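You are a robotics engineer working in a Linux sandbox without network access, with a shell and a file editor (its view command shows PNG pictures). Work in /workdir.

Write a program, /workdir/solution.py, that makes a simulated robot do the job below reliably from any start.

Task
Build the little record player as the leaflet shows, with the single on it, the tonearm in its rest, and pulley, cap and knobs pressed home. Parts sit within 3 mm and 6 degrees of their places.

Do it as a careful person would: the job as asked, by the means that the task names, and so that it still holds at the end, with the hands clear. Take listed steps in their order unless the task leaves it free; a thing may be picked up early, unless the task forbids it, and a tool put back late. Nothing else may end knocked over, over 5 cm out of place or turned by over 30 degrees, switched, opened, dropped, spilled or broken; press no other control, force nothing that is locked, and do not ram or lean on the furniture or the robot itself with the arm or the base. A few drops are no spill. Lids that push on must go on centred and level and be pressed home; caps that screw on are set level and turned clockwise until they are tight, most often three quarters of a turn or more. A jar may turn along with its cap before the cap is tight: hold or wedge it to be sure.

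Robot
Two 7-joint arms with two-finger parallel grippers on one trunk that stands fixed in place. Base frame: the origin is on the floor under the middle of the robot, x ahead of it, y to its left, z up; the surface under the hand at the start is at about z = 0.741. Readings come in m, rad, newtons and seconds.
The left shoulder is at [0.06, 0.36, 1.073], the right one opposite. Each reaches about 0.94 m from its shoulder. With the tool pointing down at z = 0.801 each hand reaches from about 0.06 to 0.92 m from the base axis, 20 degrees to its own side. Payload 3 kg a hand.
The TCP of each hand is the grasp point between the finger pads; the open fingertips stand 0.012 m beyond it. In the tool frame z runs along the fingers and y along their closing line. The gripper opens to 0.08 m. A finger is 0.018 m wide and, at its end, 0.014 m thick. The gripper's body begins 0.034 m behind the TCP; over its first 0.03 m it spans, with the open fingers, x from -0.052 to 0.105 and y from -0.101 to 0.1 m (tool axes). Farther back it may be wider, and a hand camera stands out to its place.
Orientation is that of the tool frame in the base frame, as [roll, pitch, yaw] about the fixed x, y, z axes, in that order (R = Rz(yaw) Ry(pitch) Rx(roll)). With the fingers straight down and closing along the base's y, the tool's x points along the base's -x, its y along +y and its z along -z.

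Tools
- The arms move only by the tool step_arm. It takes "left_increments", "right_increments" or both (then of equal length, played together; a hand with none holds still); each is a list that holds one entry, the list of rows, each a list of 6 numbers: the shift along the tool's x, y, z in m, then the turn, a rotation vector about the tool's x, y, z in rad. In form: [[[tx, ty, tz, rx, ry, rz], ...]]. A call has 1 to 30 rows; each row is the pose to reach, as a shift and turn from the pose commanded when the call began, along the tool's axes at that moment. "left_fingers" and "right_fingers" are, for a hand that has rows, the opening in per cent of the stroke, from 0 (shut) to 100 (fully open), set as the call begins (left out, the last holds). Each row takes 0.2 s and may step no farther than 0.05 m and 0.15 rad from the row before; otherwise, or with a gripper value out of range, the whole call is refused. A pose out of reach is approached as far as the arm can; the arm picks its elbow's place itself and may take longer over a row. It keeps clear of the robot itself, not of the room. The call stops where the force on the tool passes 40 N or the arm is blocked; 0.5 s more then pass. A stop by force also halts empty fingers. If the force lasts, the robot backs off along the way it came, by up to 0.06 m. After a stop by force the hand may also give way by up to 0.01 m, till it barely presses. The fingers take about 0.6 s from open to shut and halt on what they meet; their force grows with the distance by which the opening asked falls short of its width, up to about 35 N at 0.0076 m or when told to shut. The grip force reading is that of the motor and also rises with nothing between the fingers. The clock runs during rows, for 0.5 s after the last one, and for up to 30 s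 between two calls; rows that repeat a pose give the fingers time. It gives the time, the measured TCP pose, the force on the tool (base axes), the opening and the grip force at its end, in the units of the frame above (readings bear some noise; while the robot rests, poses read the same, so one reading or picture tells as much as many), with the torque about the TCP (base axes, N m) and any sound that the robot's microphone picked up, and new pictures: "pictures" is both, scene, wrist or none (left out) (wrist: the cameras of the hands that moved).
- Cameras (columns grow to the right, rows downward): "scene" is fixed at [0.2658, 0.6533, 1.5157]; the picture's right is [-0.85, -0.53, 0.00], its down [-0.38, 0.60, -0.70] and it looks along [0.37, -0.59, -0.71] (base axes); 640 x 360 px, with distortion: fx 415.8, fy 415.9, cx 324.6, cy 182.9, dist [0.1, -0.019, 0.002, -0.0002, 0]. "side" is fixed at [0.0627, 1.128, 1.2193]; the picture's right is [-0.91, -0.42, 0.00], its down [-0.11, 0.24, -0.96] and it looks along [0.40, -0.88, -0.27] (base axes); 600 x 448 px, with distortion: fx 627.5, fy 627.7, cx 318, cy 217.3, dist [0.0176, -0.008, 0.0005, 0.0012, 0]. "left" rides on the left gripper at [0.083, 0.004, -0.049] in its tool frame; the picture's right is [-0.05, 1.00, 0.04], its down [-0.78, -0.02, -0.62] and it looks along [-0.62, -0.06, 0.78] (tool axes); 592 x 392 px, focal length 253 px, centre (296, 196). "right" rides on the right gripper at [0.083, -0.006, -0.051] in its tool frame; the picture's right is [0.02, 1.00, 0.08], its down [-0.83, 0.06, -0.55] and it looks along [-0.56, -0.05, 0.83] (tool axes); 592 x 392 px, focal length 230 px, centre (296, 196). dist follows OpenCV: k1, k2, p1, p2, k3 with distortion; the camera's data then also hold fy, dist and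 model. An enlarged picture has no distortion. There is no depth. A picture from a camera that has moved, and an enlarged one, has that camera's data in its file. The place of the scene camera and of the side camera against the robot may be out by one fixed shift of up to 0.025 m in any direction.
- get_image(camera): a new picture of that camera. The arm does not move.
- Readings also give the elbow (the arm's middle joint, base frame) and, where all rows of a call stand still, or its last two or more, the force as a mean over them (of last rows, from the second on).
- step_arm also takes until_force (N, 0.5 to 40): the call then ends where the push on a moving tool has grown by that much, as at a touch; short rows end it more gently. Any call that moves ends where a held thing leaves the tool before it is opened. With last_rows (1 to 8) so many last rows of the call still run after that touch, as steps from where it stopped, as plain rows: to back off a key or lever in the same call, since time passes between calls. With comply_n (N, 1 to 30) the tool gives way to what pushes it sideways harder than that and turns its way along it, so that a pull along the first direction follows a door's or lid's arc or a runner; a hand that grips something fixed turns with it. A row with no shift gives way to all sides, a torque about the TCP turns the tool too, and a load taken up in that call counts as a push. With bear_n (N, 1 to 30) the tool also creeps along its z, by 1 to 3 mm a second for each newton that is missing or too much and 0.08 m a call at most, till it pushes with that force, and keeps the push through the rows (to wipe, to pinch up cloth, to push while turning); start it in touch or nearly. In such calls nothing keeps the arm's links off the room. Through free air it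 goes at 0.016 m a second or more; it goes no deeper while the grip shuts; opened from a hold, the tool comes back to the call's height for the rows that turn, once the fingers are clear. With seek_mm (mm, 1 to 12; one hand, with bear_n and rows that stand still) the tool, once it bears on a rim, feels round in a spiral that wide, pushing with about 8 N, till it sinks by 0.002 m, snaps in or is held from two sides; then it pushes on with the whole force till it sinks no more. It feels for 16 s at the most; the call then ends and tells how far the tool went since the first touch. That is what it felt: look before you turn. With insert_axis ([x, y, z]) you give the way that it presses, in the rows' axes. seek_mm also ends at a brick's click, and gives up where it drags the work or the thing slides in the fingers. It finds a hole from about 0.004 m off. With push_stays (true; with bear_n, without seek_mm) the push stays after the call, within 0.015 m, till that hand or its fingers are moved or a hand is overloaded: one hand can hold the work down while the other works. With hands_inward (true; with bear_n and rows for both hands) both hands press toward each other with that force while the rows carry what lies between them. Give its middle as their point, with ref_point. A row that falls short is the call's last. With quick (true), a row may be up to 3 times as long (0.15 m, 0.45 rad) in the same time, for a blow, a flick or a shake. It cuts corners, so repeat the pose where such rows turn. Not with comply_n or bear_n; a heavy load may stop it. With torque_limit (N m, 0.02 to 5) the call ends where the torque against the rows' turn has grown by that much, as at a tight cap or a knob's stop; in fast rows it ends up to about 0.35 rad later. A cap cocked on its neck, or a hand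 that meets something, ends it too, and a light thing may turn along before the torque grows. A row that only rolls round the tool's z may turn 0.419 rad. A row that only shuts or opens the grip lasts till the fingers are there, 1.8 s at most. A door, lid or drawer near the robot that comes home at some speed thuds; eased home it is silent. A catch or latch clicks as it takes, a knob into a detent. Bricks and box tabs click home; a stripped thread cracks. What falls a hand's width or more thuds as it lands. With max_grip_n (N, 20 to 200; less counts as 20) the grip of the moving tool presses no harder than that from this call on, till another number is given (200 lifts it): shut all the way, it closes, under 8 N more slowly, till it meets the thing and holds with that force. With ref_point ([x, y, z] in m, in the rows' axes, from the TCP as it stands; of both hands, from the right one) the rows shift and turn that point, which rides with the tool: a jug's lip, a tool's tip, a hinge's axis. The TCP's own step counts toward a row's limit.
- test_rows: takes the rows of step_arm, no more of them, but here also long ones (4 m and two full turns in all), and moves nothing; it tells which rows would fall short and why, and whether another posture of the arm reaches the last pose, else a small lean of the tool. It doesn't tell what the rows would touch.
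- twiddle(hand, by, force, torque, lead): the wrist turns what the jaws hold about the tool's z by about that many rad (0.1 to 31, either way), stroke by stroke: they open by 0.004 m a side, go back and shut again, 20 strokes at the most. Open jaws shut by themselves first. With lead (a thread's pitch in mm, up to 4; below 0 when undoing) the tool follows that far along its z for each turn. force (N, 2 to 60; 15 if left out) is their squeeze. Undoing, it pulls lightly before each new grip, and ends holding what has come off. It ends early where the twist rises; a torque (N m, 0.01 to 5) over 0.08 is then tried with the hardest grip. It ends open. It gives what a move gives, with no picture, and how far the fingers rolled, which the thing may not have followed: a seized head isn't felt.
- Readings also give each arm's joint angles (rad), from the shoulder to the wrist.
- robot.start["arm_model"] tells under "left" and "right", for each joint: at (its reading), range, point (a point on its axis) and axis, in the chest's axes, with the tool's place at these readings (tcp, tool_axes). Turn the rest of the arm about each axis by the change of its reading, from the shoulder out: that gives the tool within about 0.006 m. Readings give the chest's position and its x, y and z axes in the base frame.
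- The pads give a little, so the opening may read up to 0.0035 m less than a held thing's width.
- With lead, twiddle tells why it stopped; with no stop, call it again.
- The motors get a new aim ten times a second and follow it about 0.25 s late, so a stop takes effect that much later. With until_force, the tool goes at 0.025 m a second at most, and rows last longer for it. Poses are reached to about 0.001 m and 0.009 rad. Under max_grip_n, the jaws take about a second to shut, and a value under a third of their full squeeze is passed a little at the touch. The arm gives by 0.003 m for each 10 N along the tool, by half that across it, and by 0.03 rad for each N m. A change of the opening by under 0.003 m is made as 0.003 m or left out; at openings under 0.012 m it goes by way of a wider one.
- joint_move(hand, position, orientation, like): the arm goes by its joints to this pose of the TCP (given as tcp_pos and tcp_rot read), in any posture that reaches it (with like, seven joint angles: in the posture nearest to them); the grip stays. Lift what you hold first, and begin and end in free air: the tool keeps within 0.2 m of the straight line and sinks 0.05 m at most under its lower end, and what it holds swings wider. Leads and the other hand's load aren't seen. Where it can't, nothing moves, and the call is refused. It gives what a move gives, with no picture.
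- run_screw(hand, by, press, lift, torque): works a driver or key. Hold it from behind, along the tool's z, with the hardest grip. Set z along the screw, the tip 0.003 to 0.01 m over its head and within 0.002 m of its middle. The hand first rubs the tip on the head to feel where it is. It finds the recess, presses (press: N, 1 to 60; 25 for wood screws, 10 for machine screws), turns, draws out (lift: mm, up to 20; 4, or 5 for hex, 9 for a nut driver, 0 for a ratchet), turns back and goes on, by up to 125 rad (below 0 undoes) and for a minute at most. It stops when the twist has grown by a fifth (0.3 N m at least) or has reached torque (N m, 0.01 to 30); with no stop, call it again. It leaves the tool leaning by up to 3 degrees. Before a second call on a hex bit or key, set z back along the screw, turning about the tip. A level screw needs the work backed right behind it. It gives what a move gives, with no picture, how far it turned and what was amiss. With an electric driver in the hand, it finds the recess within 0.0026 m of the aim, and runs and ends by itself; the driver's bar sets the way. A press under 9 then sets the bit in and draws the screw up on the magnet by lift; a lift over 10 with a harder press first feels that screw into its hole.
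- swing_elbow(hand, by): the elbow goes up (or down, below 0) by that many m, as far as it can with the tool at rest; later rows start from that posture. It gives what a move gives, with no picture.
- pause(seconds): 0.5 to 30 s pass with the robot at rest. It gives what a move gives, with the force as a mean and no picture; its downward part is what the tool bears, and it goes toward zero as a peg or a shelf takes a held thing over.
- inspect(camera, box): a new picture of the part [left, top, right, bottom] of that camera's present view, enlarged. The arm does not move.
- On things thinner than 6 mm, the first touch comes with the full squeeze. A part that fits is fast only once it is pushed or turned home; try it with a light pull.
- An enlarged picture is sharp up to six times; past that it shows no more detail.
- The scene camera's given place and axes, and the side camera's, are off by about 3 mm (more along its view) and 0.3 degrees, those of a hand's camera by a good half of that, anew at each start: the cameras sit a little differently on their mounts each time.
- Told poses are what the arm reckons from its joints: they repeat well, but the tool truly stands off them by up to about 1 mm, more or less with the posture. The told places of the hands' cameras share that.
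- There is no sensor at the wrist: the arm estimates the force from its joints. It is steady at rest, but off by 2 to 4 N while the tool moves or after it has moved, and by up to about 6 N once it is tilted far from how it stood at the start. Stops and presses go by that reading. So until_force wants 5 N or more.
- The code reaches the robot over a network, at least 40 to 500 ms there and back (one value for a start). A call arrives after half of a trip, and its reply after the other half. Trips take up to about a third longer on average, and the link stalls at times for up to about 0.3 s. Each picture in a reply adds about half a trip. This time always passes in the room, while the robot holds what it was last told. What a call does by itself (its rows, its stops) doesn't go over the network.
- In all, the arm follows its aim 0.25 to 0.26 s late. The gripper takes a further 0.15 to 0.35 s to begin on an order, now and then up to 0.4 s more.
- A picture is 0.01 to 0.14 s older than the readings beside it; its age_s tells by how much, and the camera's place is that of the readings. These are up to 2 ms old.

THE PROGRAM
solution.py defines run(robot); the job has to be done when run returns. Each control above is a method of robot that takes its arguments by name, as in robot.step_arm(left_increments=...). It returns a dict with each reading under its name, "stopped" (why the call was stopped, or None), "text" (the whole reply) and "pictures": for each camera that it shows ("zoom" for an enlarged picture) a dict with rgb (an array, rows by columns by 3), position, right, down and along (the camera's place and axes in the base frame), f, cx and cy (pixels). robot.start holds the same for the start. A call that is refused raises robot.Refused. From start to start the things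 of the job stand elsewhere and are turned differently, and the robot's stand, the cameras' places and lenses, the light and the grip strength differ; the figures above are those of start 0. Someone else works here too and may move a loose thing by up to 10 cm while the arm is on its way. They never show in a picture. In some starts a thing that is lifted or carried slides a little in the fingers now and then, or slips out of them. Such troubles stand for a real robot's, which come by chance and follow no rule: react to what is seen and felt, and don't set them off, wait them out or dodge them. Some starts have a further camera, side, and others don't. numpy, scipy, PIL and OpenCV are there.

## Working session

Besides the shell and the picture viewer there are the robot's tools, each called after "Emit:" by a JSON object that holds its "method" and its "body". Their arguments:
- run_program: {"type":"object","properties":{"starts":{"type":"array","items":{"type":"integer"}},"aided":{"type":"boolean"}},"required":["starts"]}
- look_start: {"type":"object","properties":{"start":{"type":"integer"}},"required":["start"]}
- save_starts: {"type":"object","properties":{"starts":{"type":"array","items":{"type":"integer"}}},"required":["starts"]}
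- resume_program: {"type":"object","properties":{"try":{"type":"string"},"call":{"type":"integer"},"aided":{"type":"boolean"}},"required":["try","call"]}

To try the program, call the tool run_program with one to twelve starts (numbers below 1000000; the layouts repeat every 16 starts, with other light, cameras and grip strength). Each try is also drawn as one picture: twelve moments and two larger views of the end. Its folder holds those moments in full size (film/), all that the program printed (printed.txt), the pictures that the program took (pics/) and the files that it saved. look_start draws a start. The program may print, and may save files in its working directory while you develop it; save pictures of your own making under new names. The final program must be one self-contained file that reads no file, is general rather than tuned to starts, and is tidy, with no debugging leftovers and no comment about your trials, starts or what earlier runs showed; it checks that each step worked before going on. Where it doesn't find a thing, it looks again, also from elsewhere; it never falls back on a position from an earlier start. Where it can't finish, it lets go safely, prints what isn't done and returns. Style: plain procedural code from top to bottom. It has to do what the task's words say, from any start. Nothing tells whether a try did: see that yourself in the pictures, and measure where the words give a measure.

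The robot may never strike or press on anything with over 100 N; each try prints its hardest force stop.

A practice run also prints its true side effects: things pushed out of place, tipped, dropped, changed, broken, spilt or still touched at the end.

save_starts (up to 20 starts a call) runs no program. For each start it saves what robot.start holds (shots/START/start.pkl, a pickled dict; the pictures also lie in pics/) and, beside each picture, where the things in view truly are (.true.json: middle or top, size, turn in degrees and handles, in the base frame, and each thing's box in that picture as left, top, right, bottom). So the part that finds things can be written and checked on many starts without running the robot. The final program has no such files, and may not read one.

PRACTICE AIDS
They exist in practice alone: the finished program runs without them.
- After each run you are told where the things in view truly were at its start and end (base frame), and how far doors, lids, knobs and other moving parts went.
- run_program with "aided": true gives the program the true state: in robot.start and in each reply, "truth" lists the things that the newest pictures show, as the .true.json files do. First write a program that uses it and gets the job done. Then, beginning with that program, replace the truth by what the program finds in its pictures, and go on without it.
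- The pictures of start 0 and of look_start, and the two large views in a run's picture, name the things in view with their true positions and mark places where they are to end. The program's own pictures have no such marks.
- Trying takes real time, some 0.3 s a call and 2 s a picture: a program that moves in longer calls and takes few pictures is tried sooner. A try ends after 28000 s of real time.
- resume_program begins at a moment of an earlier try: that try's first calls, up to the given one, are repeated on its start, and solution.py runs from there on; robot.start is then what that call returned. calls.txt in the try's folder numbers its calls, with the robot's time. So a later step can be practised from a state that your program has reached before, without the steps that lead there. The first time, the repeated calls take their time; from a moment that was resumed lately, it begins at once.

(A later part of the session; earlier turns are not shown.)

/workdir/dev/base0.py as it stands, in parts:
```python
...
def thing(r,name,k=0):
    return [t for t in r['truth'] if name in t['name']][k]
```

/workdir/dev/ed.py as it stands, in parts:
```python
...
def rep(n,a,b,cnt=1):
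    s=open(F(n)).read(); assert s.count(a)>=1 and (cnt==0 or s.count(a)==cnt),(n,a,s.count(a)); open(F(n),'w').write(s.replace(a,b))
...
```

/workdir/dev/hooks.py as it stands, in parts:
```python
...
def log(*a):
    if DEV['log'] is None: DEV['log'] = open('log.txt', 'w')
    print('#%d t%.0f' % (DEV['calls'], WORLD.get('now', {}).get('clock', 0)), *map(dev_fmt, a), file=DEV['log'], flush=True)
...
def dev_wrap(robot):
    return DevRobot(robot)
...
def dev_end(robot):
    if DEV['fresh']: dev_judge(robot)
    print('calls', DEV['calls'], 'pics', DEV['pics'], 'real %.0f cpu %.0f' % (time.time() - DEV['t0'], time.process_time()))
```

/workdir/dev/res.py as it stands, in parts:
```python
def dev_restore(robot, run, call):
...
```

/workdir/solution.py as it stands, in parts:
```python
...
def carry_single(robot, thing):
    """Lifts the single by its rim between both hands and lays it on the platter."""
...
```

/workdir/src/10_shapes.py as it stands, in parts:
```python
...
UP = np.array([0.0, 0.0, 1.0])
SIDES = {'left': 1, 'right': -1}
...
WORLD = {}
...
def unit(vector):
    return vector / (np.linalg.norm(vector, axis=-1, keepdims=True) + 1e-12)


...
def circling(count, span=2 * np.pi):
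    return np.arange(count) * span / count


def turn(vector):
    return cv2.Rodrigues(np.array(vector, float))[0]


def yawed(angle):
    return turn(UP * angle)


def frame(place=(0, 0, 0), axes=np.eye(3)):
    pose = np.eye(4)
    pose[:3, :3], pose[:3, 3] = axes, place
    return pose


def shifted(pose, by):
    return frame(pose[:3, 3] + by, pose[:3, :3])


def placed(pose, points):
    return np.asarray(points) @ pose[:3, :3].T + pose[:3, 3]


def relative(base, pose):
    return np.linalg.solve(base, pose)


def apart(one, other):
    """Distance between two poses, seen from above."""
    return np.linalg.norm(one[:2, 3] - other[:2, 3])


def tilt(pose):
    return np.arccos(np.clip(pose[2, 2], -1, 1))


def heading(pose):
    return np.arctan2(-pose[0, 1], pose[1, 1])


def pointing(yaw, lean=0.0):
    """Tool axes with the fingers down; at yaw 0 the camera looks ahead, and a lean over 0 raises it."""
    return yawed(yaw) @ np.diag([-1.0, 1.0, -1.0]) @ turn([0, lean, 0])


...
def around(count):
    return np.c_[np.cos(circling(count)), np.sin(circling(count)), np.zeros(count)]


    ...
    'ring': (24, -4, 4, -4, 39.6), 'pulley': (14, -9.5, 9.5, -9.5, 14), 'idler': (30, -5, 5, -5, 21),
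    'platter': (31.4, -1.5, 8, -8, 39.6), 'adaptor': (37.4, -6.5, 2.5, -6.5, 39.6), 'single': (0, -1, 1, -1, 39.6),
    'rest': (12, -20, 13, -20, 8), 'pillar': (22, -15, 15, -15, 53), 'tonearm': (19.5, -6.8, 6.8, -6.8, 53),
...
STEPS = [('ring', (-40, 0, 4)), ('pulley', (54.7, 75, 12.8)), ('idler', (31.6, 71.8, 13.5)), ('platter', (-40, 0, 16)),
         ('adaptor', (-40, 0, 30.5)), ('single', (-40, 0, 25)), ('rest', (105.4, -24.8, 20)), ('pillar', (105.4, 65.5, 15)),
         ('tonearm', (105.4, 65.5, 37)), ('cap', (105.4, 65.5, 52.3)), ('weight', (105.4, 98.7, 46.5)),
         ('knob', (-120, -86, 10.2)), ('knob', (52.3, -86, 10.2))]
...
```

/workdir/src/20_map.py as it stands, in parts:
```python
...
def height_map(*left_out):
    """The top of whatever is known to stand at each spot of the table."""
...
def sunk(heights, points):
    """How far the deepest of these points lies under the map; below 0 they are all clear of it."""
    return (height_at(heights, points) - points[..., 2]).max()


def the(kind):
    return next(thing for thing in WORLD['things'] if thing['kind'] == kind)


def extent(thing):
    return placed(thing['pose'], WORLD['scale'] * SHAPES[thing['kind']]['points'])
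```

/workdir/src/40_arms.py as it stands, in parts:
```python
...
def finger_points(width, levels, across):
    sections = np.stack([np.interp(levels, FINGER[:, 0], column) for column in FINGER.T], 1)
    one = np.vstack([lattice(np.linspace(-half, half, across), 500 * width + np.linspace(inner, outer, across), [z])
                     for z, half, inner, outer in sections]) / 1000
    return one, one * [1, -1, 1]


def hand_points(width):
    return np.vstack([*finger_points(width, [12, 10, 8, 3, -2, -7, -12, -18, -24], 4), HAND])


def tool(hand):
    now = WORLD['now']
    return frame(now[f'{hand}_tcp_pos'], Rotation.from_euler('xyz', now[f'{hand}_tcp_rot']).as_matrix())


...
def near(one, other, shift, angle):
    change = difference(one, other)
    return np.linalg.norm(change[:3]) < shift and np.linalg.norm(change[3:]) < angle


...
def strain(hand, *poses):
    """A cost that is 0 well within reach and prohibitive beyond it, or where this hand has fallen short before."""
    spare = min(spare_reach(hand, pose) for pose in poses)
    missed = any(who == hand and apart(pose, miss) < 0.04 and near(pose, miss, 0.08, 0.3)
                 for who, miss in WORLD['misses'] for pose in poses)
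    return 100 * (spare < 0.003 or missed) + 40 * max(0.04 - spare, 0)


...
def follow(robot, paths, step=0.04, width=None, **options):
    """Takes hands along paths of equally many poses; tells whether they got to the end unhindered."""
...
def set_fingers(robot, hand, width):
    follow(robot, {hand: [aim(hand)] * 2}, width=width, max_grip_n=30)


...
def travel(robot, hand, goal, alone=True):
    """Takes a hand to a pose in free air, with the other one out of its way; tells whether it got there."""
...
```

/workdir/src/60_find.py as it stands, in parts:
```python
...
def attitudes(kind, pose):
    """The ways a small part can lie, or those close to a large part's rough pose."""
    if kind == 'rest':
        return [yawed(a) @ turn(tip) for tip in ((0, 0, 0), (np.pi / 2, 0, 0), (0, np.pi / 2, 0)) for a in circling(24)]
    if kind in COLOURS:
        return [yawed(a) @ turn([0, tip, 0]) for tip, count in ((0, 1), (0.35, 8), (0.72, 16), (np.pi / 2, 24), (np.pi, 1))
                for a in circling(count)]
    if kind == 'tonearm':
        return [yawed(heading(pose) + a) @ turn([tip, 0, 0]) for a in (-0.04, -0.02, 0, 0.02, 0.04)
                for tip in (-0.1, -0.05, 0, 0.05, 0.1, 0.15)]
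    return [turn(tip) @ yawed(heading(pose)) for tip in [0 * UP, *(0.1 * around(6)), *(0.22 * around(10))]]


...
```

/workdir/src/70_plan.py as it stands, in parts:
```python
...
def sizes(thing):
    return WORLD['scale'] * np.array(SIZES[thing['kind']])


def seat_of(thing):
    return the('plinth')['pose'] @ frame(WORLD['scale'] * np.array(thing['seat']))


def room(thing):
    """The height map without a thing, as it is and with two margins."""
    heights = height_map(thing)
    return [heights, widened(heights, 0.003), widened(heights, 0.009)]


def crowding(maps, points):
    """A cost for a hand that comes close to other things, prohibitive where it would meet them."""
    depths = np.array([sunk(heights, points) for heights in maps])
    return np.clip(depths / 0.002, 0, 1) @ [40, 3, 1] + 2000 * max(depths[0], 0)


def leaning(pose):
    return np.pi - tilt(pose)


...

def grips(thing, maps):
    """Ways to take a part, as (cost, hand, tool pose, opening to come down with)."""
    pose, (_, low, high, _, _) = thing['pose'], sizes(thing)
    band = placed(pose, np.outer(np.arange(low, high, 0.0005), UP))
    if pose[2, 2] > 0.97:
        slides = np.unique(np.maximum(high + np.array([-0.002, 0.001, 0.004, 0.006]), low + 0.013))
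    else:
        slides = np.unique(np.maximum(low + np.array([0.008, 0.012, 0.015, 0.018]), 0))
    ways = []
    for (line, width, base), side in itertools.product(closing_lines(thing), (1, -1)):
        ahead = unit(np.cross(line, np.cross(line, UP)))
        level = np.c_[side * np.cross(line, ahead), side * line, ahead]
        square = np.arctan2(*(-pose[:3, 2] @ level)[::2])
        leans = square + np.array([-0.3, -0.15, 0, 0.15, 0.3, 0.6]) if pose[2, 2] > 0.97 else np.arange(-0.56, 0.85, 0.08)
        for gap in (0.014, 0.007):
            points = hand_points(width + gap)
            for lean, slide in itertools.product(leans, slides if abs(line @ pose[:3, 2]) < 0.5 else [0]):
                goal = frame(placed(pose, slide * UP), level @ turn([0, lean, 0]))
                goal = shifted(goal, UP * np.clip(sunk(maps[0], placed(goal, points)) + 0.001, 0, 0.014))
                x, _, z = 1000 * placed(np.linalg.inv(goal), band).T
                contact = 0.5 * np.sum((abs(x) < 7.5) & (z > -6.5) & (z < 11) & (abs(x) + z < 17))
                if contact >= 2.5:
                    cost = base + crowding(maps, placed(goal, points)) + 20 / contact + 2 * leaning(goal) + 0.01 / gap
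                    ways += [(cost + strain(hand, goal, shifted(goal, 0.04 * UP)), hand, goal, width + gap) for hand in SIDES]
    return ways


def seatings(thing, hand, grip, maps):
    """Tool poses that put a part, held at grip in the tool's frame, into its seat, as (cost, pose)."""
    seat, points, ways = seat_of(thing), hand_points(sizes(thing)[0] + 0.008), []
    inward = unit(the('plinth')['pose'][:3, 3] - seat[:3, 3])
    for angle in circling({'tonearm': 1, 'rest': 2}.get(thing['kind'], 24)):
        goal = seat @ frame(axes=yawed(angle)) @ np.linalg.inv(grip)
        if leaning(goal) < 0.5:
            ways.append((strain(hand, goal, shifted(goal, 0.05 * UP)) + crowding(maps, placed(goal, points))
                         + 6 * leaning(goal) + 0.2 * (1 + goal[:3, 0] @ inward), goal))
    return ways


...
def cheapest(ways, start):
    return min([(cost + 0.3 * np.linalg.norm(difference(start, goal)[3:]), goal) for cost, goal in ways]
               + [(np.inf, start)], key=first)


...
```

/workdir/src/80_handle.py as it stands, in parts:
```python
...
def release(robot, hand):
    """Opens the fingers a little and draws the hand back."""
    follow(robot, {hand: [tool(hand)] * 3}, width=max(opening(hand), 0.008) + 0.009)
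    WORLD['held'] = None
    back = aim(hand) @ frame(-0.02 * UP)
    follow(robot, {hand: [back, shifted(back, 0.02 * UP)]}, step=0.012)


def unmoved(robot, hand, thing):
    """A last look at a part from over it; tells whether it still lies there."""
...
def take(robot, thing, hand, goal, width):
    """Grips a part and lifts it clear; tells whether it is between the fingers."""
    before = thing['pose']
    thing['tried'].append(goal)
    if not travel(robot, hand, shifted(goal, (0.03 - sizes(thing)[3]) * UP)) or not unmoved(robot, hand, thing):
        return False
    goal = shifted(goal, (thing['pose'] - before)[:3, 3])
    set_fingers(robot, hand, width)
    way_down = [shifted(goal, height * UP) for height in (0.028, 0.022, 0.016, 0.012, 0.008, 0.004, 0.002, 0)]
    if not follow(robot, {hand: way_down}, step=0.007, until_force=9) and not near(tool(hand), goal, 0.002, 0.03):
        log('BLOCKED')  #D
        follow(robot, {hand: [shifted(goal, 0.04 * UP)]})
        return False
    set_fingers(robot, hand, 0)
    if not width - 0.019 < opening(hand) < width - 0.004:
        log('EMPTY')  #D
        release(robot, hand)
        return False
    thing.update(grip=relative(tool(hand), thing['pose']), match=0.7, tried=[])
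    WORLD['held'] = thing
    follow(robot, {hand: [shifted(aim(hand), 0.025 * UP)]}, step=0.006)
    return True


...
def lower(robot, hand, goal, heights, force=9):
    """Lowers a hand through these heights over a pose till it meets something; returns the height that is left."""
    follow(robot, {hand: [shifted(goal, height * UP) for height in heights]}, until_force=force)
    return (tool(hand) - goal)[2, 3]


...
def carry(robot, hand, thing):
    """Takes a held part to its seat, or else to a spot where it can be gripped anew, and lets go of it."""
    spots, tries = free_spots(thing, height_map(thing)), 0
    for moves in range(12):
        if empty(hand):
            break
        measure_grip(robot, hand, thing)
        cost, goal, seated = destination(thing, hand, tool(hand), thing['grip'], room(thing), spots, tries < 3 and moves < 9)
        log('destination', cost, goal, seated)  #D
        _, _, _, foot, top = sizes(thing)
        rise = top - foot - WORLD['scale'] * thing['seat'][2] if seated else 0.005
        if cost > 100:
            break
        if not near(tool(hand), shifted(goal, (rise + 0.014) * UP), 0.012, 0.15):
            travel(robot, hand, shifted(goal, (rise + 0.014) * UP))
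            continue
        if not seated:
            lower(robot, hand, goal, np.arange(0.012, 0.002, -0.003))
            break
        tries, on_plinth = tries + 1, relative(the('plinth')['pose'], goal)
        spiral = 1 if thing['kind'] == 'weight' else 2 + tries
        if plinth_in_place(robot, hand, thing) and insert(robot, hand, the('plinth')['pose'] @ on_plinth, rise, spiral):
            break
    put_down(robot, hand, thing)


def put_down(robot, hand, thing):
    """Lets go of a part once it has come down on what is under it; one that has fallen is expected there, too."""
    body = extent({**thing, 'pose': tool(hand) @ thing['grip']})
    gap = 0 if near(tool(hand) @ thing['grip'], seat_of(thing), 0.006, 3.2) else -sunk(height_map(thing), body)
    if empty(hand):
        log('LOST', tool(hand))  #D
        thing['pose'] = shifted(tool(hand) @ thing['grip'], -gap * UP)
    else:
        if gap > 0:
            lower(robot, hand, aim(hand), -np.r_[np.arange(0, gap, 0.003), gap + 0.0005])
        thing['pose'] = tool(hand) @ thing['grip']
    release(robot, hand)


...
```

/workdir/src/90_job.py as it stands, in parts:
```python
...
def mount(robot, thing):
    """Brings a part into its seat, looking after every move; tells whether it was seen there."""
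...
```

```bash
cd /workdir && cat src/85_single.py src/90_job.py; cat dev/x_prise.py; cat dev/hooks.py; cat dev/res.py; cat dev/build.py; cat dev/ed.py
```

```text
# ---------------------------------------------------------------- the single, between both hands

def rim_hold(thing, hand, angle, maps):
    """The best way for a hand's open fingers to stand against one side of the single's rim.

    It is given as (cost, tool pose, opening, height of that side of the rim over the single's middle).
    """
    pose, side, ways = thing['pose'], SIDES[hand], []
    inward, to_seat = side * yawed(angle)[:, 0], (seat_of(thing) - pose)[:3, 3] + 0.003 * UP
    outward = -unit(inward - UP * (inward @ pose[:3, 2]) / pose[2, 2])
    for extra, width in ((0, 0.06), (1, 0.076), (2, 0.044), (5, 0.03)):
        points, rim = hand_points(width), outward * np.sqrt((87.4 * WORLD['scale']) ** 2 - width ** 2 / 4)
        for facing, lean in itertools.product((1, -1), np.arange(-0.15, 0.8, 0.05)):
            goal = frame(pose[:3, 3] + rim, pointing(angle + np.pi * (side * facing > 0), facing * lean))
            goal = goal @ frame([-0.00875 * facing, 0, -np.interp(lean, (0.4, 0.7), (0.004, 0.008))])
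            cost = extra + strain(hand, goal, shifted(goal, to_seat)) + 3 * abs(lean - 0.18) + 0.5 * (facing != side)
            cost += sum(crowding(maps, placed(goal, points) + shift - 0.005 * inward) for shift in (0, to_seat - rim * UP))
            ways.append((cost, goal, width, rim[2]))
    return min(ways, key=first)


def rim_holds(thing):
    """Holds on the single's rim for both hands, facing each other, or None."""
    maps, (x, y, z) = room(thing), thing['pose'][:3, 3]
    pairs = [{hand: rim_hold(thing, hand, angle, maps) for hand in SIDES}
             for angle in bearing('left', np.array([x, min(y, -0.2), z])) + np.arange(-0.9, 0.61, 0.05)]
    cost, holds = min(((sum(map(first, pair.values())), pair) for pair in pairs), key=first)
    log('rim holds', cost, *[x for h in holds.values() for x in h])  #D
    return holds if cost < 60 else None


def glide(robot, left, right, step, **options):
    """Shifts both hands at once, starting and ending softly."""
    count = 3 + int(1.6 * max(np.linalg.norm(left), np.linalg.norm(right)) / step)
    shares = 0.5 - 0.5 * np.cos(np.pi * np.arange(1, count + 1) / count)
    return follow(robot, {hand: [shifted(aim(hand), share * shift) for share in shares]
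                          for hand, shift in zip(SIDES, (left, right))}, **options)


def single_seen(robot, thing, expected):
    """Measures the single with both hands' cameras; tells whether it is about where it is expected."""
    views = [snap(robot, hand, extent({**thing, 'pose': expected})) for hand in SIDES]
    poses = [shifted(expected, slip) for slip in lattice((-0.003, 0, 0.003), (-0.003, 0, 0.003), (-0.005, 0, 0.005))]
    score, pose = best_fit('single', poses, views, 0.005, (0.005,) * 3 + (0.05, 0.05, 0))
    log('held', np.array([score]), 'change', (pose - expected)[:3, 3] * 1000, np.degrees(difference(expected, pose)[3:]), dev_error('single', pose))  #D
    dev_draw('held', views, [('single', pose)], None)  #D
    if score > 0.25:
        thing['pose'] = pose
    return score > 0.25


def carry_single(robot, thing):
    """Lifts the single by its rim between both hands and lays it on the platter."""
    holds = rim_holds(thing)
    if holds is None:
        return
    across = unit((holds['right'][1] - holds['left'][1])[:3, 3] * [1, 1, 0])
    for hand in ('right', 'left'):
        _, goal, width, _ = holds[hand]
        if not travel(robot, hand, shifted(goal, 0.06 * UP - 0.007 * SIDES[hand] * across), hand == 'right'):
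            return
        set_fingers(robot, hand, width)
    before = thing['pose']
    if not single_seen(robot, thing, before) or apart(before, thing['pose']) > 0.003:
        return
    thing['pose'] = before
    if glide(robot, -0.06 * UP, -0.06 * UP, 0.006, until_force=10):
        glide(robot, 0.0098 * across, -0.0098 * across, 0.002)
        lift = ((seat_of(thing) - before)[2, 3] + 0.05) * UP
        glide(robot, *(lift - holds[hand][3] * UP for hand in SIDES), 0.008)
        shift, held = lift, False
        for _ in range(3):
            held = single_seen(robot, thing, frame(thing['pose'][:3, 3] + shift))
            shift = (seat_of(thing) - thing['pose'])[:3, 3] * [1, 1, 0]
            if not held or np.linalg.norm(shift) < 0.001:
                break
            glide(robot, shift, shift, 0.025)
        drop = (seat_of(thing) - thing['pose'])[2, 3] * UP if held else -lift
        glide(robot, drop + 0.0025 * UP, drop + 0.0025 * UP, 0.005, until_force=12)
        glide(robot, -0.009 * across, 0.009 * across, 0.004)
        thing['pose'] = seat_of(thing) if held else thing['pose']
    glide(robot, 0.06 * UP, 0.06 * UP, 0.02)


# ---------------------------------------------------------------- the job

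def misplacement(thing):
    """How far a part is from its seat: sideways, in height, and by what angle."""
    seat, pose = seat_of(thing), thing['pose']
    fold = {'tonearm': 1, 'rest': 2}.get(thing['kind'])
    twist = abs(wrapped(fold * (heading(pose) - heading(seat)))) / fold if fold else 0
    return apart(seat, pose), (pose - seat)[2, 3], max(tilt(pose), twist)


def mount(robot, thing):
    """Brings a part into its seat, looking after every move; tells whether it was seen there."""
    kind, presses = thing['kind'], 0
    WORLD['snapped'] = False
    for _ in range(9):
        if not locate(robot, thing):
            return False
        aside, above, angle = misplacement(thing)
        log('== ' + thing['kind'], 'aside', aside * 1000, 'above', above * 1000, 'angle', np.degrees(angle))  #D
        on_pin = aside < 0.004 and angle < (0.06 if kind == 'tonearm' else 0.1) and above < 0.012
        if on_pin and kind in PRESSED and presses < 2 and not WORLD['snapped']:
            presses += press(robot, thing, 30 + 5 * presses)
        elif on_pin and above < 0.003 + 0.002 * WORLD['snapped']:
            return True
        elif kind == 'single':
            carry_single(robot, thing)
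        else:
            way, presses = choose_grip(thing), 0
            if way is None:
                return False
            if take(robot, thing, *way):
                carry(robot, way[0], thing)
    return False


def straighten(robot, thing):
    """Pinches a part that leans in its seat from both sides of where it ought to stand."""
    cost, hand, goal, width = min(grips({**thing, 'pose': seat_of(thing)}, room(thing)), key=first, default=(100,) * 4)
    log('STRAIGHTEN', cost, hand, goal, width)  #D
    if cost < 40 and travel(robot, hand, shifted(goal, 0.05 * UP)):
        set_fingers(robot, hand, width + 0.012)
        if lower(robot, hand, goal, np.linspace(0.03, 0, 8)) < 0.003:
            set_fingers(robot, hand, 0)
        release(robot, hand)


def review(robot):
    """Looks again at the parts that later steps may have shifted, and stands the rest upright if it leans."""
    for thing in map(the, ('single', 'rest', 'tonearm')):
        for attempt in range(3):
            found = examine(robot, seat_of(thing), [thing['kind']], attempt, thing)
            aside, above, angle = misplacement({**thing, **found}) if found else (np.inf,) * 3
            log('REVIEW', thing['kind'], aside * 1000, above * 1000, np.degrees(angle))  #D
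            thing['mounted'] = max(aside, above) < 0.003 and angle < 0.07
            if thing['mounted']:
                break
            if thing['kind'] == 'rest' and attempt < 2:
                straighten(robot, thing)


def begin(robot):
    start = robot.start
    WORLD.clear()
    WORLD.update(now=start, scale=0.00096, table=0.741, things=[], misses=[], blanks=[], held=None, snapped=False,
                 camera={}, shoulder={})
    WORLD['aim'] = {hand: tool(hand) for hand in SIDES}
    for hand in SIDES:
        picture = start['pictures'][hand]
        WORLD['shoulder'][hand] = np.add(start['chest position'], start['arm_model'][hand]['point'][1])
        WORLD['camera'][hand] = {'mount': relative(tool(hand), camera_pose(picture)), 'correction': np.eye(4),
                                 'f': picture['f'], 'centre': np.array([picture['cx'], picture['cy']]),
                                 'size': np.array(picture['rgb'].shape[1::-1])}


def loose(kind):
    return [thing for thing in WORLD['things'] if thing['kind'] == kind and not thing.get('mounted')]


def build(robot):
    """Goes through the leaflet's steps, up to the first one that fails."""
    if not find_bench(robot):
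        return
    for attempt in range(2):
        if missing():
            search_table(robot, attempt)
    log('missing', missing())  #D
    for kind, seat in STEPS:
        for attempt in range(3):
            if not loose(kind):
                search_table(robot, attempt)
        if not loose(kind):
            return
        thing = max(loose(kind), key=lambda thing: thing['pose'][1, 3])
        thing.update(seat=seat, tried=[])
        thing['mounted'] = mount(robot, thing)
        if not thing['mounted']:
            return
    review(robot)


def run(robot):
    robot = dev_wrap(robot)  #D
    begin(robot)
    build(robot)
    for hand in SIDES:
        travel(robot, hand, parked(hand), alone=False)
    dev_end(robot)  #D
    taken = [(thing['kind'], thing['seat']) for thing in WORLD['things'] if thing.get('mounted')]
    undone = [kind for kind, seat in STEPS if (kind, seat) not in taken]
    print(f'Not done, these parts are not in their seats: {", ".join(undone)}.' if undone else 'The record player is built.')

def prising(thing, angle, facing, width, rise, push, depth):
    s, out = WORLD['scale'], yawed(angle)[:, 1]
    slope = np.arcsin(rise / (117.4 * s))
    rim = thing['pose'][:3, 3] + out * (s * (117.4 * np.cos(slope) - 30) - push) + rise * UP
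    drop = 6 * s + 0.001 + depth - rise
    roll = np.arcsin(drop / (width + 0.0145 * (drop < 0)))
    axes = yawed(angle) @ turn([-roll, 0, 0]) @ pointing(np.pi * (facing < 0))
    return frame(rim, axes) @ frame([0, -facing * width / 2, depth - 0.012])
def show(robot, hand, th, tag):
    v = [snap(robot, hand, patch(th['pose'][:3, 3], 0.1, 0.1))]
    dev_draw(tag, v + [snap(robot, hand, patch(th['pose'][:3, 3] + 0.008 * UP, 0.028, 0.028))], [('single', frame())], None)
    t = [t for t in DEV['fresh'] if t['name'] in ('vinyl single', 'record player project board')]
    log(tag, *[(np.round((np.array(x['centre']) - th['pose'][:3, 3]) * 1000, 1).tolist(), x['tilt']) for x in t])
def run(robot):
    robot = dev_wrap(robot); dev_restore(robot, '014_start29', 288)
    th = the('single'); locate(robot, th); hand = 'right'; maps = room(th)
    width = 68.25 * WORLD['scale'] + 0.005; D = 0.015
    ways = []
    for angle in circling(24):
        for facing in (1, -1):
            ps = [prising(th, angle, facing, width, r, 0, D) for r in (0, 0.018, 0.036)]
            ways.append((strain(hand, *ps) + sum(crowding([m.copy() for m in maps], placed(p, HAND)) for p in ps) + crowding(maps, placed(ps[0], finger_points(width + 0.01, [12, 0, -12, -24], 4)[facing < 0])) + 0.1 * abs(heading(ps[0])), angle, facing))
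    c, angle, facing = min(ways); log('way', c, np.degrees(angle), facing)
    P = lambda r, p: prising(th, angle, facing, width, r, p, D)
    travel(robot, hand, shifted(P(0, -0.005), 0.04 * UP)); set_fingers(robot, hand, width)
    follow(robot, {hand: [P(0, -0.005)]}, step=0.006, until_force=9)
    follow(robot, {hand: [P(0, 0.006)]}, step=0.0005, until_force=5)
    push = (P(0, 0) - tool(hand))[:3, 3] @ yawed(angle)[:, 1]; log('push', push * 1000)
    show(robot, hand, th, 'touch')
    follow(robot, {hand: [P(r, push + np.interp(r, (0, 0.012, 0.023), (0.001, 0.0015, 0.007))) for r in np.linspace(0, 0.023, 16)]})
    show(robot, hand, th, 'rise')
    g = aim(hand); left = lower(robot, hand, g, -np.arange(0, 0.005, 0.0003), 5); log('left', left * 1000, 'tip over disc', (tool(hand) - th['pose'])[2, 3] * 1000 - 12)
    show(robot, hand, th, 'down')
    set_fingers(robot, hand, 0)
    show(robot, hand, th, 'shut')
    follow(robot, {hand: [shifted(aim(hand), 0.04 * UP)]}, step=0.004)
    show(robot, hand, th, 'up')
    follow(robot, {hand: [shifted(aim(hand), 0.06 * UP), frame(aim(hand)[:3, 3] + [-0.1, 0.1, 0.06], pointing(1.0))]})
    robot.pause(seconds=20)
    th['pose'] = shifted(tool(hand) @ frame([0, -0.053, 0.02]), 0)
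    show(robot, hand, th, 'moved')

import time, traceback, pickle
DEV = {'log': None, 'truth': {}, 'n': 0, 'calls': 0, 't0': time.time(), 'pics': 0, 'fresh': []}
DNAMES={'record player plinth':'plinth','idler wheel':'idler','white bearing ring':'ring','spoked platter':'platter','yellow single adaptor':'adaptor','vinyl single':'single','arm pillar':'pillar','red arm rest':'rest','tonearm':'tonearm','brass counterweight':'weight','motor pulley':'pulley','steel pivot cap':'cap','cream knob':'knob'}
def dev_fmt(x):
    if isinstance(x, np.ndarray) and x.shape == (4, 4):
        t = np.degrees(tilt(x)); return '<%.1f %.1f %.1f y%.0f t%.1f>' % (*(x[:3, 3] * 1000), np.degrees(heading(x)), t)
    if isinstance(x, np.ndarray): return '[' + ' '.join('%.3g' % round(v, 2) for v in x.ravel()) + ']'
    if isinstance(x, (float, np.floating)): return '%.3g' % round(x, 4)
    return str(x)
def log(*a):
    if DEV['log'] is None: DEV['log'] = open('log.txt', 'w')
    print('#%d t%.0f' % (DEV['calls'], WORLD.get('now', {}).get('clock', 0)), *map(dev_fmt, a), file=DEV['log'], flush=True)
def dev_reply(paths):
    r = WORLD['now']
    ex = [l for l in r['text'].split('\n') if l.strip() and not l.startswith(('left_', 'right_', 'chest', 'clock', 'truth')) and 'joints allow' not in l]
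    for h in paths:
        log('   mv', h[0], tool(h), 'err', (tool(h) - paths[h][-1])[:3, 3] * 1000, 'F', np.array(r[h + '_wrist_force']), 'w%.1f g%.0f' % (opening(h) * 1000, r[h + '_finger_force']), *[e[:330] for e in ex], 'q', ' '.join('%.1f' % a for a in r[h + '_joint angles']))
def dev_error(kind, pose):
    c = [t for t in DEV['fresh'] if DNAMES.get(t['name']) == kind and 'size' in t]
    if not c: return ''
    p = placed(pose, np.array([5, -56.2, 3]) * WORLD['scale']) if kind == 'tonearm' else pose[:3, 3]
    t = min(c, key=lambda t: np.linalg.norm(p - t['centre']))
    return 'TRUEERR ' + dev_fmt(((p - t['centre']) * 1000).round(1)) + ' tilt %s' % t['tilt']
def dev_draw(tag, views, items, heights):
    ims = []
    for v in views:
        im = v['rgb'][..., ::-1].copy()
        for k, p in items:
            _, sp, n, _ = drawn(v, k, p, heights)
            if len(sp) < 2: continue
            g = (sample(v['edges'], sp) * np.c_[n[:, 0] ** 2 - n[:, 1] ** 2, 2 * n[:, 0] * n[:, 1]]).sum(1)
            for a, b in zip(sp, g): cv2.circle(im, tuple(int(x) for x in a * 16), 12, (0, 255, 0) if b > 0.4 else (0, 0, 255), -1, cv2.LINE_AA, 4)
        ims.append(im)
    DEV['n'] += 1
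    for i, im in enumerate(ims): cv2.imwrite('o%03d_%03d_%s_%s%d.jpg' % (DEV['calls'], DEV['n'], tag, items[0][0], i), im)
    with open('views.pkl', 'ab') as f:
        pickle.dump({'call': DEV['calls'], 'tag': tag, 'items': items, 'scale': WORLD['scale'], 'table': WORLD['table'], 'things': WORLD['things'], 'camera': WORLD['camera'], 'shoulder': WORLD['shoulder'], 'tools': {h: tool(h) for h in SIDES},
                     'views': [{**v, 'edges': None, 'blurs': {}, 'rgb': cv2.imencode('.jpg', v['rgb'], [1, 96])[1], 'open': cv2.imencode('.png', v['open'])[1]} for v in views]}, f)
class DevRobot:
    def __init__(self, robot): self.r = robot; self.start = robot.start; self.Refused = robot.Refused
    def __getattr__(self, name):
        def call(**kw):
            r = getattr(self.r, name)(**kw); DEV['calls'] += 1; DEV['pics'] += name == 'inspect'
            if r.get('truth') is not None: DEV['fresh'] = r['truth']
            return r
        return call
def dev_wrap(robot):
    return DevRobot(robot)
def dev_judge(robot):
    T = {}
    for cam in ('scene', 'left', 'right'):
        for t in robot.get_image(camera=cam).get('truth') or []:
            if t['name'] in DNAMES and 'size' in t: T[(t['name'], *np.round(t['centre'], 2))] = t
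    if not T: return
    pl = [t for t in T.values() if DNAMES[t['name']] == 'plinth'][0]; sc = WORLD['scale']; out = []
    base = frame([*pl['centre'][:2], pl['foot_top_z'][0] + 46 * sc], yawed(np.radians(pl['yaw'])))
    for kind, seat in STEPS:
        c = [t for t in T.values() if DNAMES[t['name']] == kind]
        if not c: continue
        want = (np.array(seat) + ([5, -56.2, 3.5] if kind == 'tonearm' else 0)) * sc
        t = min(c, key=lambda t: np.linalg.norm(placed(base, want) - t['centre']))
        e = (placed(np.linalg.inv(base), t['centre']) - want) * 1000; dy = (t['yaw'] - pl['yaw'] + 90) % 180 - 90 if kind in ('rest', 'tonearm') else 0
        if np.abs(e).max() > 1.9 or 2 < t['tilt'] < 178 or abs(dy) > 2: out.append(f"{kind} {dev_fmt(e.round(1))} t{t['tilt']} y{dy}")
    print('JUDGE', '; '.join(out) or 'all tight'); log('JUDGE', '; '.join(out) or 'all tight')
def dev_end(robot):
    if DEV['fresh']: dev_judge(robot)
    print('calls', DEV['calls'], 'pics', DEV['pics'], 'real %.0f cpu %.0f' % (time.time() - DEV['t0'], time.process_time()))

def dev_restore(robot, run, call):
    recs = []
    with open(f'/workdir/runs/{run}/views.pkl', 'rb') as f:
        while True:
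            try: r = pickle.load(f)
            except EOFError: break
            if r['call'] <= call: last = r
    WORLD.clear(); WORLD.update({k: last[k] for k in ('scale', 'table', 'things', 'camera', 'shoulder')})
    WORLD.update(misses=[], blanks=[], held=None, snapped=False, now=robot.pause(seconds=0.5))
    WORLD['aim'] = {h: tool(h) for h in SIDES}
    robot.start = {**robot.start, 'left_joint angles': [0.124, 0.175, 0.089, 1.808, -0.017, 1.162, 0.222], 'right_joint angles': [0.086, 0.007, 0.073, 2.089, 0.0, 1.044, 0.161]}
import glob,sys
s=''.join(open(f).read() for f in sorted(glob.glob('/workdir/src/[0-9]*.py')))
if 'final' in sys.argv: s=''.join(l for l in s.splitlines(True) if not l.rstrip().endswith('#D'))
else:
    s+=open('/workdir/dev/hooks.py').read()
    for f in sys.argv[1:]: s+=open(f).read()
compile(s,'solution.py','exec')
open('/workdir/solution.py','w').write(s); print(len(s.splitlines()),'lines')
import re,glob
def F(n): return glob.glob(f'/workdir/src/{n}*.py')[0]
def rep(n,a,b,cnt=1):
    s=open(F(n)).read(); assert s.count(a)>=1 and (cnt==0 or s.count(a)==cnt),(n,a,s.count(a)); open(F(n),'w').write(s.replace(a,b))
def fn(name,new):
    """replace a top-level function by new text (may be empty or several functions)"""
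    for f in sorted(glob.glob('/workdir/src/[0-9]*.py')):
        s=open(f).read(); m=re.search(r'^def %s\(.*?(?=\n\n\n|\Z)'%name,s,re.S|re.M)
        if m:
            new=new.strip('\n'); tail=s[m.end():] or '\n'
            s=s[:m.start()]+new+tail if new else s[:m.start()].rstrip('\n')+tail
            open(f,'w').write(s); return
    raise KeyError(name)
```

```bash
cd /workdir && cp -r src src_bak_twohand && cat dev/rep.py dev/t_plan.py dev/t_choose.py dev/lg.sh dev/ev.py dev/met.py dev/mont.py; ls runs | tail -30; df -h /workdir | tail -1
```

```text
"""replay helpers for a run folder"""
from off import *
import json,os
def log(*a): pass
def dev_draw(*a): pass
def dev_error(*a): return ''
def records(run):
    out=[]
    with open(f'/workdir/runs/{run}/views.pkl','rb') as f:
        while True:
            try: out.append(pickle.load(f))
            except EOFError: break
    return out
def thaw(v):
    v=dict(v); v['rgb']=cv2.imdecode(v['rgb'],1); v['open']=cv2.imdecode(v['open'],0); v['blurs']={}; v['edges']=edge_field(blurred(v,1.0)); return v
def enter(r):
    WORLD.update({k:r[k] for k in('scale','table','things','camera','shoulder')}); WORLD.update(misses=[],held=None)
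    WORLD['now']={}
    for h,p in r['tools'].items():
        WORLD['now'][h+'_tcp_pos']=p[:3,3]; WORLD['now'][h+'_tcp_rot']=Rotation.from_matrix(p[:3,:3]).as_euler('xyz'); WORLD['now'][h+'_gripper_width']=0.08
    return [thaw(v) for v in r['views']]
def fmt(x):
    if isinstance(x, np.ndarray) and x.shape == (4, 4):
        return '<%.1f %.1f %.1f y%.1f t%.1f>' % (*(x[:3, 3] * 1000), np.degrees(heading(x)), np.degrees(tilt(x)))
    if isinstance(x, np.ndarray): return '[' + ' '.join('%.3g' % round(v, 2) for v in x.ravel()) + ']'
    if isinstance(x, (float, np.floating)): return '%.4g' % round(x, 4)
    return str(x)
def P(*a): print(*map(fmt,a),flush=True)
from rep import *
import off
for n in ('log','dev_draw','dev_error'): setattr(off,n,globals()[n])
def state(run,kind,idx=-1):
    R=[r for r in records(run) if r['tag']=='id' and r['items'][0][0]==kind][idx]
    enter(R)
    th=[t for t in WORLD['things'] if t['kind']==kind and 'seat' in t and not t.get('mounted')][0]
    th['pose']=R['items'][0][1]
    return th
if __name__=='__main__':
  for s,kind in [(a,sys.argv[1]) for a in sys.argv[2:]]:
    th=state(s if '_' in s else f'012_start{s}',kind)
    maps=room(th); spots=free_spots(th,maps[0])
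    P('---',s,th['pose'],'seat',seat_of(th),'spots',np.array([c for c,_ in spots]))
    G=sorted(grips(th,maps),key=first)
    P('n',len(G))
    seen=set()
    for c,h,g,w in G:
        key=(h,round(heading(g),1))
        if key in seen or len(seen)>3: continue
        seen.add(key)
        grip=relative(g,th['pose'])
        d=destination(th,h,g,grip,maps,spots)
        P(c,h,g,w,'crowd',crowding(maps,placed(g,hand_points(w))),'spare',spare_reach(h,g),'| dest',d[0],d[1],d[2])
        for c2,g2 in sorted(seatings(th,h,grip,maps),key=first)[:1]:
            pts=placed(g2,hand_points(sizes(th)[0]+0.008)); dd=height_at(maps[0],pts)-pts[:,2]
            P('     seat',c2,g2,'crowd',crowding(maps,pts),'spare',spare_reach(h,g2),'worst',hand_points(sizes(th)[0]+0.008)[dd.argmax()]*1000,dd.max()*1000)
from t_plan import *
off.log=P
for a in sys.argv[1:]:
    kind,s=a.split(':'); th=state(s if '_' in s else f'012_start{s}',kind); t=time.time(); print(a,end=' ')
    if kind=='single': rim_holds(th)
    else:
        w=choose_grip(th)
        if w:
            g=relative(w[1],th['pose']); maps=room(th); d=destination(th,w[0],w[1],g,maps,free_spots(th,maps[0])); P('     grip',g[:3,3]*1000,g[:3,2],'dest',*d)
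    print('     %.1fs'%(time.time()-t))
#!/bin/bash
# lg.sh run from to [width]
awk -v a=$2 -v b=$3 '{n=substr($1,2)+0; if(n>=a&&n<=b)print}' /workdir/runs/$1/log.txt | sed -e 's/ t[0-9]* / /' -e 's/: the force on the tool changed.*//' -e 's/TRUEERR/TE/' -e 's/    mv/mv/' | cut -c1-${4:-200}
"""events in runs: ev.py prefix"""
import re,glob,sys,numpy as np
for f in sorted(glob.glob(f'/workdir/runs/{sys.argv[1]}*/log.txt')):
    out=[];kind='';seq=[];last=None;te=[];sn=0;cal=''
    for l in open(f):
        n=l.split()[0]
        m=re.search(r'== (\w+) aside (\S+) above (\S+) angle (\S+)',l)
        if m:
            kind=m[1]
            if not seq: out.append('first'+n)
            seq.append(kind[:4])
        m=re.search(r'held \[(.*?)\] change \[(.*?)\] \[(.*?)\](.*)',l)
        if m:
            s,a,b=[np.array(m[k].split(),float) for k in(1,2,3)]
            e=re.search(r'TRUEERR \[(.*?)\]',m[4]); e=np.array(e[1].split(),float) if e else np.zeros(3)
            if np.linalg.norm(a)>1.6 or np.linalg.norm(b)>2.5 or s.max()<0.5 or np.hypot(*e[:2])>2: out.append(f'{n} held {kind} {s.max():.2f} {a.round(1).tolist()} {b.round().astype(int).tolist()} TE{e.tolist()}'.replace(', ',' '))
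        m=re.search(r'before grip (\S+) \[(.*?)\]',l)
        if m and (float(m[1])<0.45 or np.linalg.norm(np.array(m[2].split(),float))>2): out.append(f'{n} pre {kind} {m[1]} [{m[2]}]')
        m=re.search(r'plinth ([\d.-]+) \[(.*?)\]',l)
        if m and (float(m[1])<0.4 or np.linalg.norm(np.array(m[2].split(),float)[:2])>2): out.append(f'{n} plinth {kind} {m[1]} [{m[2]}]')
        m=re.search(r'calibrated.*worst (\S+)',l)
        if m: out.append('cal'+m[1])
        m=re.search(r' (MISS|MET|LOST|SEEK|UNTANGLE|SEARCH|SETDOWN|BLOCKED|EMPTY|REFIND|REFUSED|STRAIGHTEN)\b(.{0,14})',l)
        if m: out.append(f'{n} {m[1]} {kind}{m[2].rstrip()}')
        m=re.search(r'heard: (\w+)',l)
        if m:
            if m[1]=='snap': sn+=1
            else: out.append(f'{n} {m[1]} {kind}')
        m=re.search(r'stopped .*?: (.{0,40})',l)
        if m and 'changed by as much' not in l: out.append(f'{n} STOP {m[1]}')
    c={k:seq.count(k) for k in seq}; norm={'pull':4,'cap':3,'knob':6}
    print('*',f.split('/')[-2][4:],n,'snaps',sn,' '.join(f'{k}{v}' for k,v in c.items() if v!=norm.get(k,2)),'|','; '.join(out[:int(sys.argv[2]) if len(sys.argv)>2 else 14]))
import re,glob,sys
for f in sorted(sum((glob.glob(f'/workdir/runs/{a}*/log.txt') for a in sys.argv[1:]),[])):
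    L=open(f).read().split('\n'); kind=''; te=''
    for i,l in enumerate(L):
        m=re.search(r'== (\w+)',l)
        if m: kind=m[1]
        m=re.search(r'held .*TRUEERR (\[.*?\]) tilt (\d+)',l)
        if m: te=m[1]+' t'+m[2]
        if 'MET at' in l:
            e=re.search(r'err (\[.*?\]) F (\[.*?\])',L[i-1])
            nx=[x for x in L[i+1:i+6] if 'down to' in x]
            t=[int(x.split()[1][1:]) for x in L[i:i+2]]
            print(f.split('/')[-2][2:],l.split()[0],kind,re.search(r'at .*',l)[0],'TE',te,'err',e[1],'F',e[2],'->',nx and nx[0].split('to')[1],'%ds'%(t[1]-t[0]))
import sys,cv2,glob,numpy as np
def mont(files,out,cols=3,scale=1.0,flip=True):
    ims=[]
    for f in files:
        im=cv2.imread(f) if isinstance(f,str) else f
        if flip: im=im[::-1,::-1].copy()
        im=cv2.resize(im,(int(592*scale),int(392*scale)),interpolation=cv2.INTER_AREA)
        if isinstance(f,str): cv2.putText(im,f.split('/')[-1][:-4],(3,14),0,0.45,(0,255,255),1)
        ims.append(im)
    while len(ims)%cols: ims.append(np.zeros_like(ims[0]))
    cv2.imwrite(out,np.vstack([np.hstack(ims[i:i+cols]) for i in range(0,len(ims),cols)]))
if __name__=='__main__':
    a=sys.argv
    mont(a[5:],a[1],int(a[2]),float(a[3]),a[4]=='1')
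011_start11
011_start2
011_start3
011_start4
011_start6
012_start0
012_start10
012_start11
012_start13
012_start14
012_start15
012_start2
012_start3
012_start5
012_start7
012_start8
012_start9
014_start12
014_start16
014_start19
014_start21
014_start23
014_start25
014_start26
014_start27
014_start29
014_start30
014_start31
015_start29
016_start29
/dev/vda        252G  4.7G   77G   6% /
```

```bash
cd /workdir && cat > src/85_single.py <<'EOF'


# ---------------------------------------------------------------- freeing the single from its stand

def pegged(thing):
    """Whether the single still sits on its stand, whose peg fills its hole."""
    stand = the('board')['pose'] @ frame(WORLD['scale'] * np.array([290, 55, 36]))
    return thing['kind'] == 'single' and apart(thing['pose'], stand) < 0.02 and tilt(thing['pose']) < 0.12


def prising(thing, angle, facing, rise, push):
    """The tool pose whose outer pad has raised the single's rim and pushed it inward, the inner tip just over the peg."""
    scale, width, depth = WORLD['scale'], sizes(thing)[0] + 0.004, 0.015
    out = np.sqrt((117.4 * scale) ** 2 - rise ** 2) - 30 * scale - push
    roll = np.arcsin((6 * scale + 0.001 + depth - rise) / width)
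    rim = frame(thing['pose'][:3, 3], yawed(angle)) @ frame([0, out, rise], turn([-roll, 0, 0]))
    return rim @ frame(axes=pointing(np.pi * (facing < 0))) @ frame([0, -facing * width / 2, depth - 0.012])


def prise(robot, thing):
    """Tips the single up by its rim till it rests on top of the peg, so that a finger fits into its hole."""
    maps, width, ways = room(thing), sizes(thing)[0] + 0.004, []
    for hand, angle, facing in itertools.product(SIDES, circling(24), (1, -1)):
        poses = [prising(thing, angle, facing, rise, push) for rise, push in ((0, -0.005), (0.012, 0.002), (0.023, 0.008))]
        cost = strain(hand, *poses, shifted(poses[0], 0.04 * UP)) + 0.1 * abs(heading(poses[0]))
        cost += np.mean([crowding(maps, placed(pose, hand_points(width))) for pose in poses])
        cost += min(cheapest(seatings(thing, hand, relative(poses[2], thing['pose']), maps), poses[2])[0], 20)
        ways.append((cost + 3 * sum(near(poses[0], other, 0.03, 3.2) for other in thing['tried']), hand, angle, facing))
    _, hand, angle, facing = min(ways)
    start = prising(thing, angle, facing, 0, -0.005)
    log('prise', *min(ways), start)  #D
    thing['tried'].append(start)
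    before = thing['pose']
    if not travel(robot, hand, shifted(start, 0.04 * UP)) or not unmoved(robot, hand, thing):
        return
    thing['pose'] = before
    set_fingers(robot, hand, width)
    if lower(robot, hand, start, np.linspace(0.035, 0, 8)) < 0.002:
        follow(robot, {hand: [prising(thing, angle, facing, 0, 0.006)]}, step=0.0005, until_force=5)
        touch = (start - tool(hand))[:3, 3] @ yawed(angle)[:, 1] - 0.005
        log('touch', touch * 1000)  #D
        rises = np.linspace(0, 0.023, 16)
        pushes = touch + np.interp(rises, (0, 0.012, 0.023), (0.001, 0.0015, 0.007))
        follow(robot, {hand: [prising(thing, angle, facing, rise, push) for rise, push in zip(rises, pushes)]}, until_force=25)
    release(robot, hand)
EOF
cd dev && python - <<'EOF'
from ed import *
rep('10',"'single': (0, -1, 1, -1, 39.6)","'single': (69, -1, 1, -1, 39.6)")
rep('70','''def grips(thing, maps):
    """Ways to take a part, as (cost, hand, tool pose, opening to come down with)."""
''','''def closing(line):
    """Tool axes with the fingers closing along a line and pointing down as far as that lets them."""
    ahead = unit(np.cross(line, np.cross(line, UP)))
    return np.c_[np.cross(line, ahead), line, ahead]


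def rim_grips(thing, maps):
    """Ways to take the single with one finger in its hole and one at its rim, the tips bearing on what lies under it."""
    width, ways = sizes(thing)[0] + 0.009, []
    points, tips = hand_points(width), np.vstack(finger_points(width, [12], 4))
    for way, side, share in itertools.product(around(36), (1, -1), (0, 0.5, 1)):
        hole, rim = placed(thing['pose'], np.outer([18.4, 87.4], WORLD['scale'] * way))
        goal = frame((hole + rim) / 2, closing(side * unit((rim - hole) * [1, 1, share])))
        goal = goal @ frame(-UP * max(sunk(maps[0], placed(goal, tips)), 0.002))
        depths = 12 - 1000 * placed(np.linalg.inv(goal), [hole, rim])[:, 2]
        if depths.min() > -1.5 and depths.max() < 19:
            cost = crowding(maps, placed(goal, points)) + 20 / (depths.min() + 3) + 2 * leaning(goal)
            ways += [(cost + strain(hand, goal, shifted(goal, 0.04 * UP)), hand, goal @ frame(0.002 * UP), width) for hand in SIDES]
    return ways


def grips(thing, maps):
    """Ways to take a part, as (cost, hand, tool pose, opening to come down with)."""
    if thing['kind'] == 'single':
        return rim_grips(thing, maps)
''')
rep('70','''        ahead = unit(np.cross(line, np.cross(line, UP)))
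        level = np.c_[side * np.cross(line, ahead), side * line, ahead]
''','''        level = closing(side * line)
''')
rep('70','''        if leaning(goal) < 0.5:
''','''        if thing['kind'] == 'single':
            goal = shifted(goal, UP * np.clip(sunk(maps[2], placed(goal, points)) + 0.0005, 0, 0.03))
        if leaning(goal) < 0.5:
''')
rep('70','''    """Tool poses that put a part, held at grip in the tool's frame, into its seat, as (cost, pose)."""
''','''    """Tool poses that put a part, held at grip in the tool's frame, into its seat, as (cost, pose).

    The finger in the single's hole stays over the spindle; let go, the single slides down round the adaptor.
    """
''')
rep('80',"not near(tool(hand), goal, 0.002, 0.03)","not near(tool(hand), goal, 0.0035, 0.03)")
rep('80','''@ on_plinth, rise, spiral):
            break
''','''@ on_plinth, rise, spiral):
            thing['pose'] = frame(seat_of(thing)[:3, 3], (tool(hand) @ thing['grip'])[:3, :3])
            release(robot, hand)
            return
''')
rep('80','''    body = extent({**thing, 'pose': tool(hand) @ thing['grip']})
    gap = 0 if near(tool(hand) @ thing['grip'], seat_of(thing), 0.006, 3.2) else -sunk(height_map(thing), body)
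''','''    gap = -sunk(height_map(thing), extent({**thing, 'pose': tool(hand) @ thing['grip']}))
''')
rep('90','''        elif kind == 'single':
            carry_single(robot, thing)
''','''        elif pegged(thing):
            prise(robot, thing)
''')
rep('60',"*(0.22 * around(10))]]","*(0.22 * around(10)), *(0.38 * around(16))]]")
EOF
cat off.py; cat > x_single.py <<'EOF'

def run(robot):
    robot = dev_wrap(robot); dev_restore(robot, *RESUME)
    th = the('single'); th.update(seat=dict(STEPS)['single'], tried=[])
    th['mounted'] = mount(robot, th); print('mounted', th['mounted'])
    dev_end(robot)
EOF
cd .. && echo "RESUME=('014_start29',288)" > dev/x_at.py && python dev/build.py dev/res.py dev/x_at.py dev/x_single.py
```

```text
"""offline helpers: load src pieces, make views from logged data"""
import glob,sys,pickle,time
import numpy as np
for f in sorted(glob.glob('/workdir/src/[0-9]*.py')): exec(compile(open(f).read(),f,'exec'))
from data import load
from mont import mont
NAMES={'record player plinth':'plinth','idler wheel':'idler','white bearing ring':'ring','spoked platter':'platter','yellow single adaptor':'adaptor','vinyl single':'single','arm pillar':'pillar','red arm rest':'rest','tonearm':'tonearm','brass counterweight':'weight','motor pulley':'pulley','steel pivot cap':'cap','cream knob':'knob','record player leaflet':'leaflet','record player project board':'board'}
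def mk(l):
    tag,hand,(t,R),pic,width=l[:5]
    v=view_of(pic,frame(t,R),width,np.eye(4)); v['tag']=tag; v['hand']=hand
    return v
def setup(T):
    sc=T[0]['size'][0]/290*0.5+[t for t in T if 'board' in t['name']][0]['size'][0]/820*0.5
    out=[]
    for t in T:
        k=NAMES.get(t['name'])
        if k in(None,'leaflet'): continue
        c=np.array(t['centre']); R=yawed(np.radians(t['yaw']))
        if k=='plinth': c[2]=t['foot_top_z'][0]+46*sc
        if k=='board': c[2]=t['foot_top_z'][0]+10*sc; WORLD['table']=t['foot_top_z'][0]
        if k=='tonearm': c=c+R@np.array([-6,56.5,-3])*sc
        out.append({'kind':k,'pose':frame(c,R),'t':t})
    WORLD['scale']=sc; WORLD['things']=[]
    return out
def overlay(v,items,heights=None,z=1):
    im=cv2.resize(v['rgb'][...,::-1].copy(),None,fx=z,fy=z,interpolation=cv2.INTER_CUBIC)
    cs,_=cv2.findContours(255-v['open'],cv2.RETR_LIST,cv2.CHAIN_APPROX_SIMPLE); cv2.drawContours(im,[c*z for c in cs],-1,(255,128,0),1)
    for k,p in items:
        _,sp,n,_=drawn(v,k,p,heights)
        if len(sp)<2: continue
        g=(sample(v['edges'],sp)*np.c_[n[:,0]**2-n[:,1]**2,2*n[:,0]*n[:,1]]).sum(1)
        for a,b in zip(sp,g): cv2.circle(im,tuple((((a+.5)*z-.5)*16).astype(int)),13,(0,255,0) if b>0.4 else (0,0,255),-1,cv2.LINE_AA,4)
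    return im
1632 lines
```

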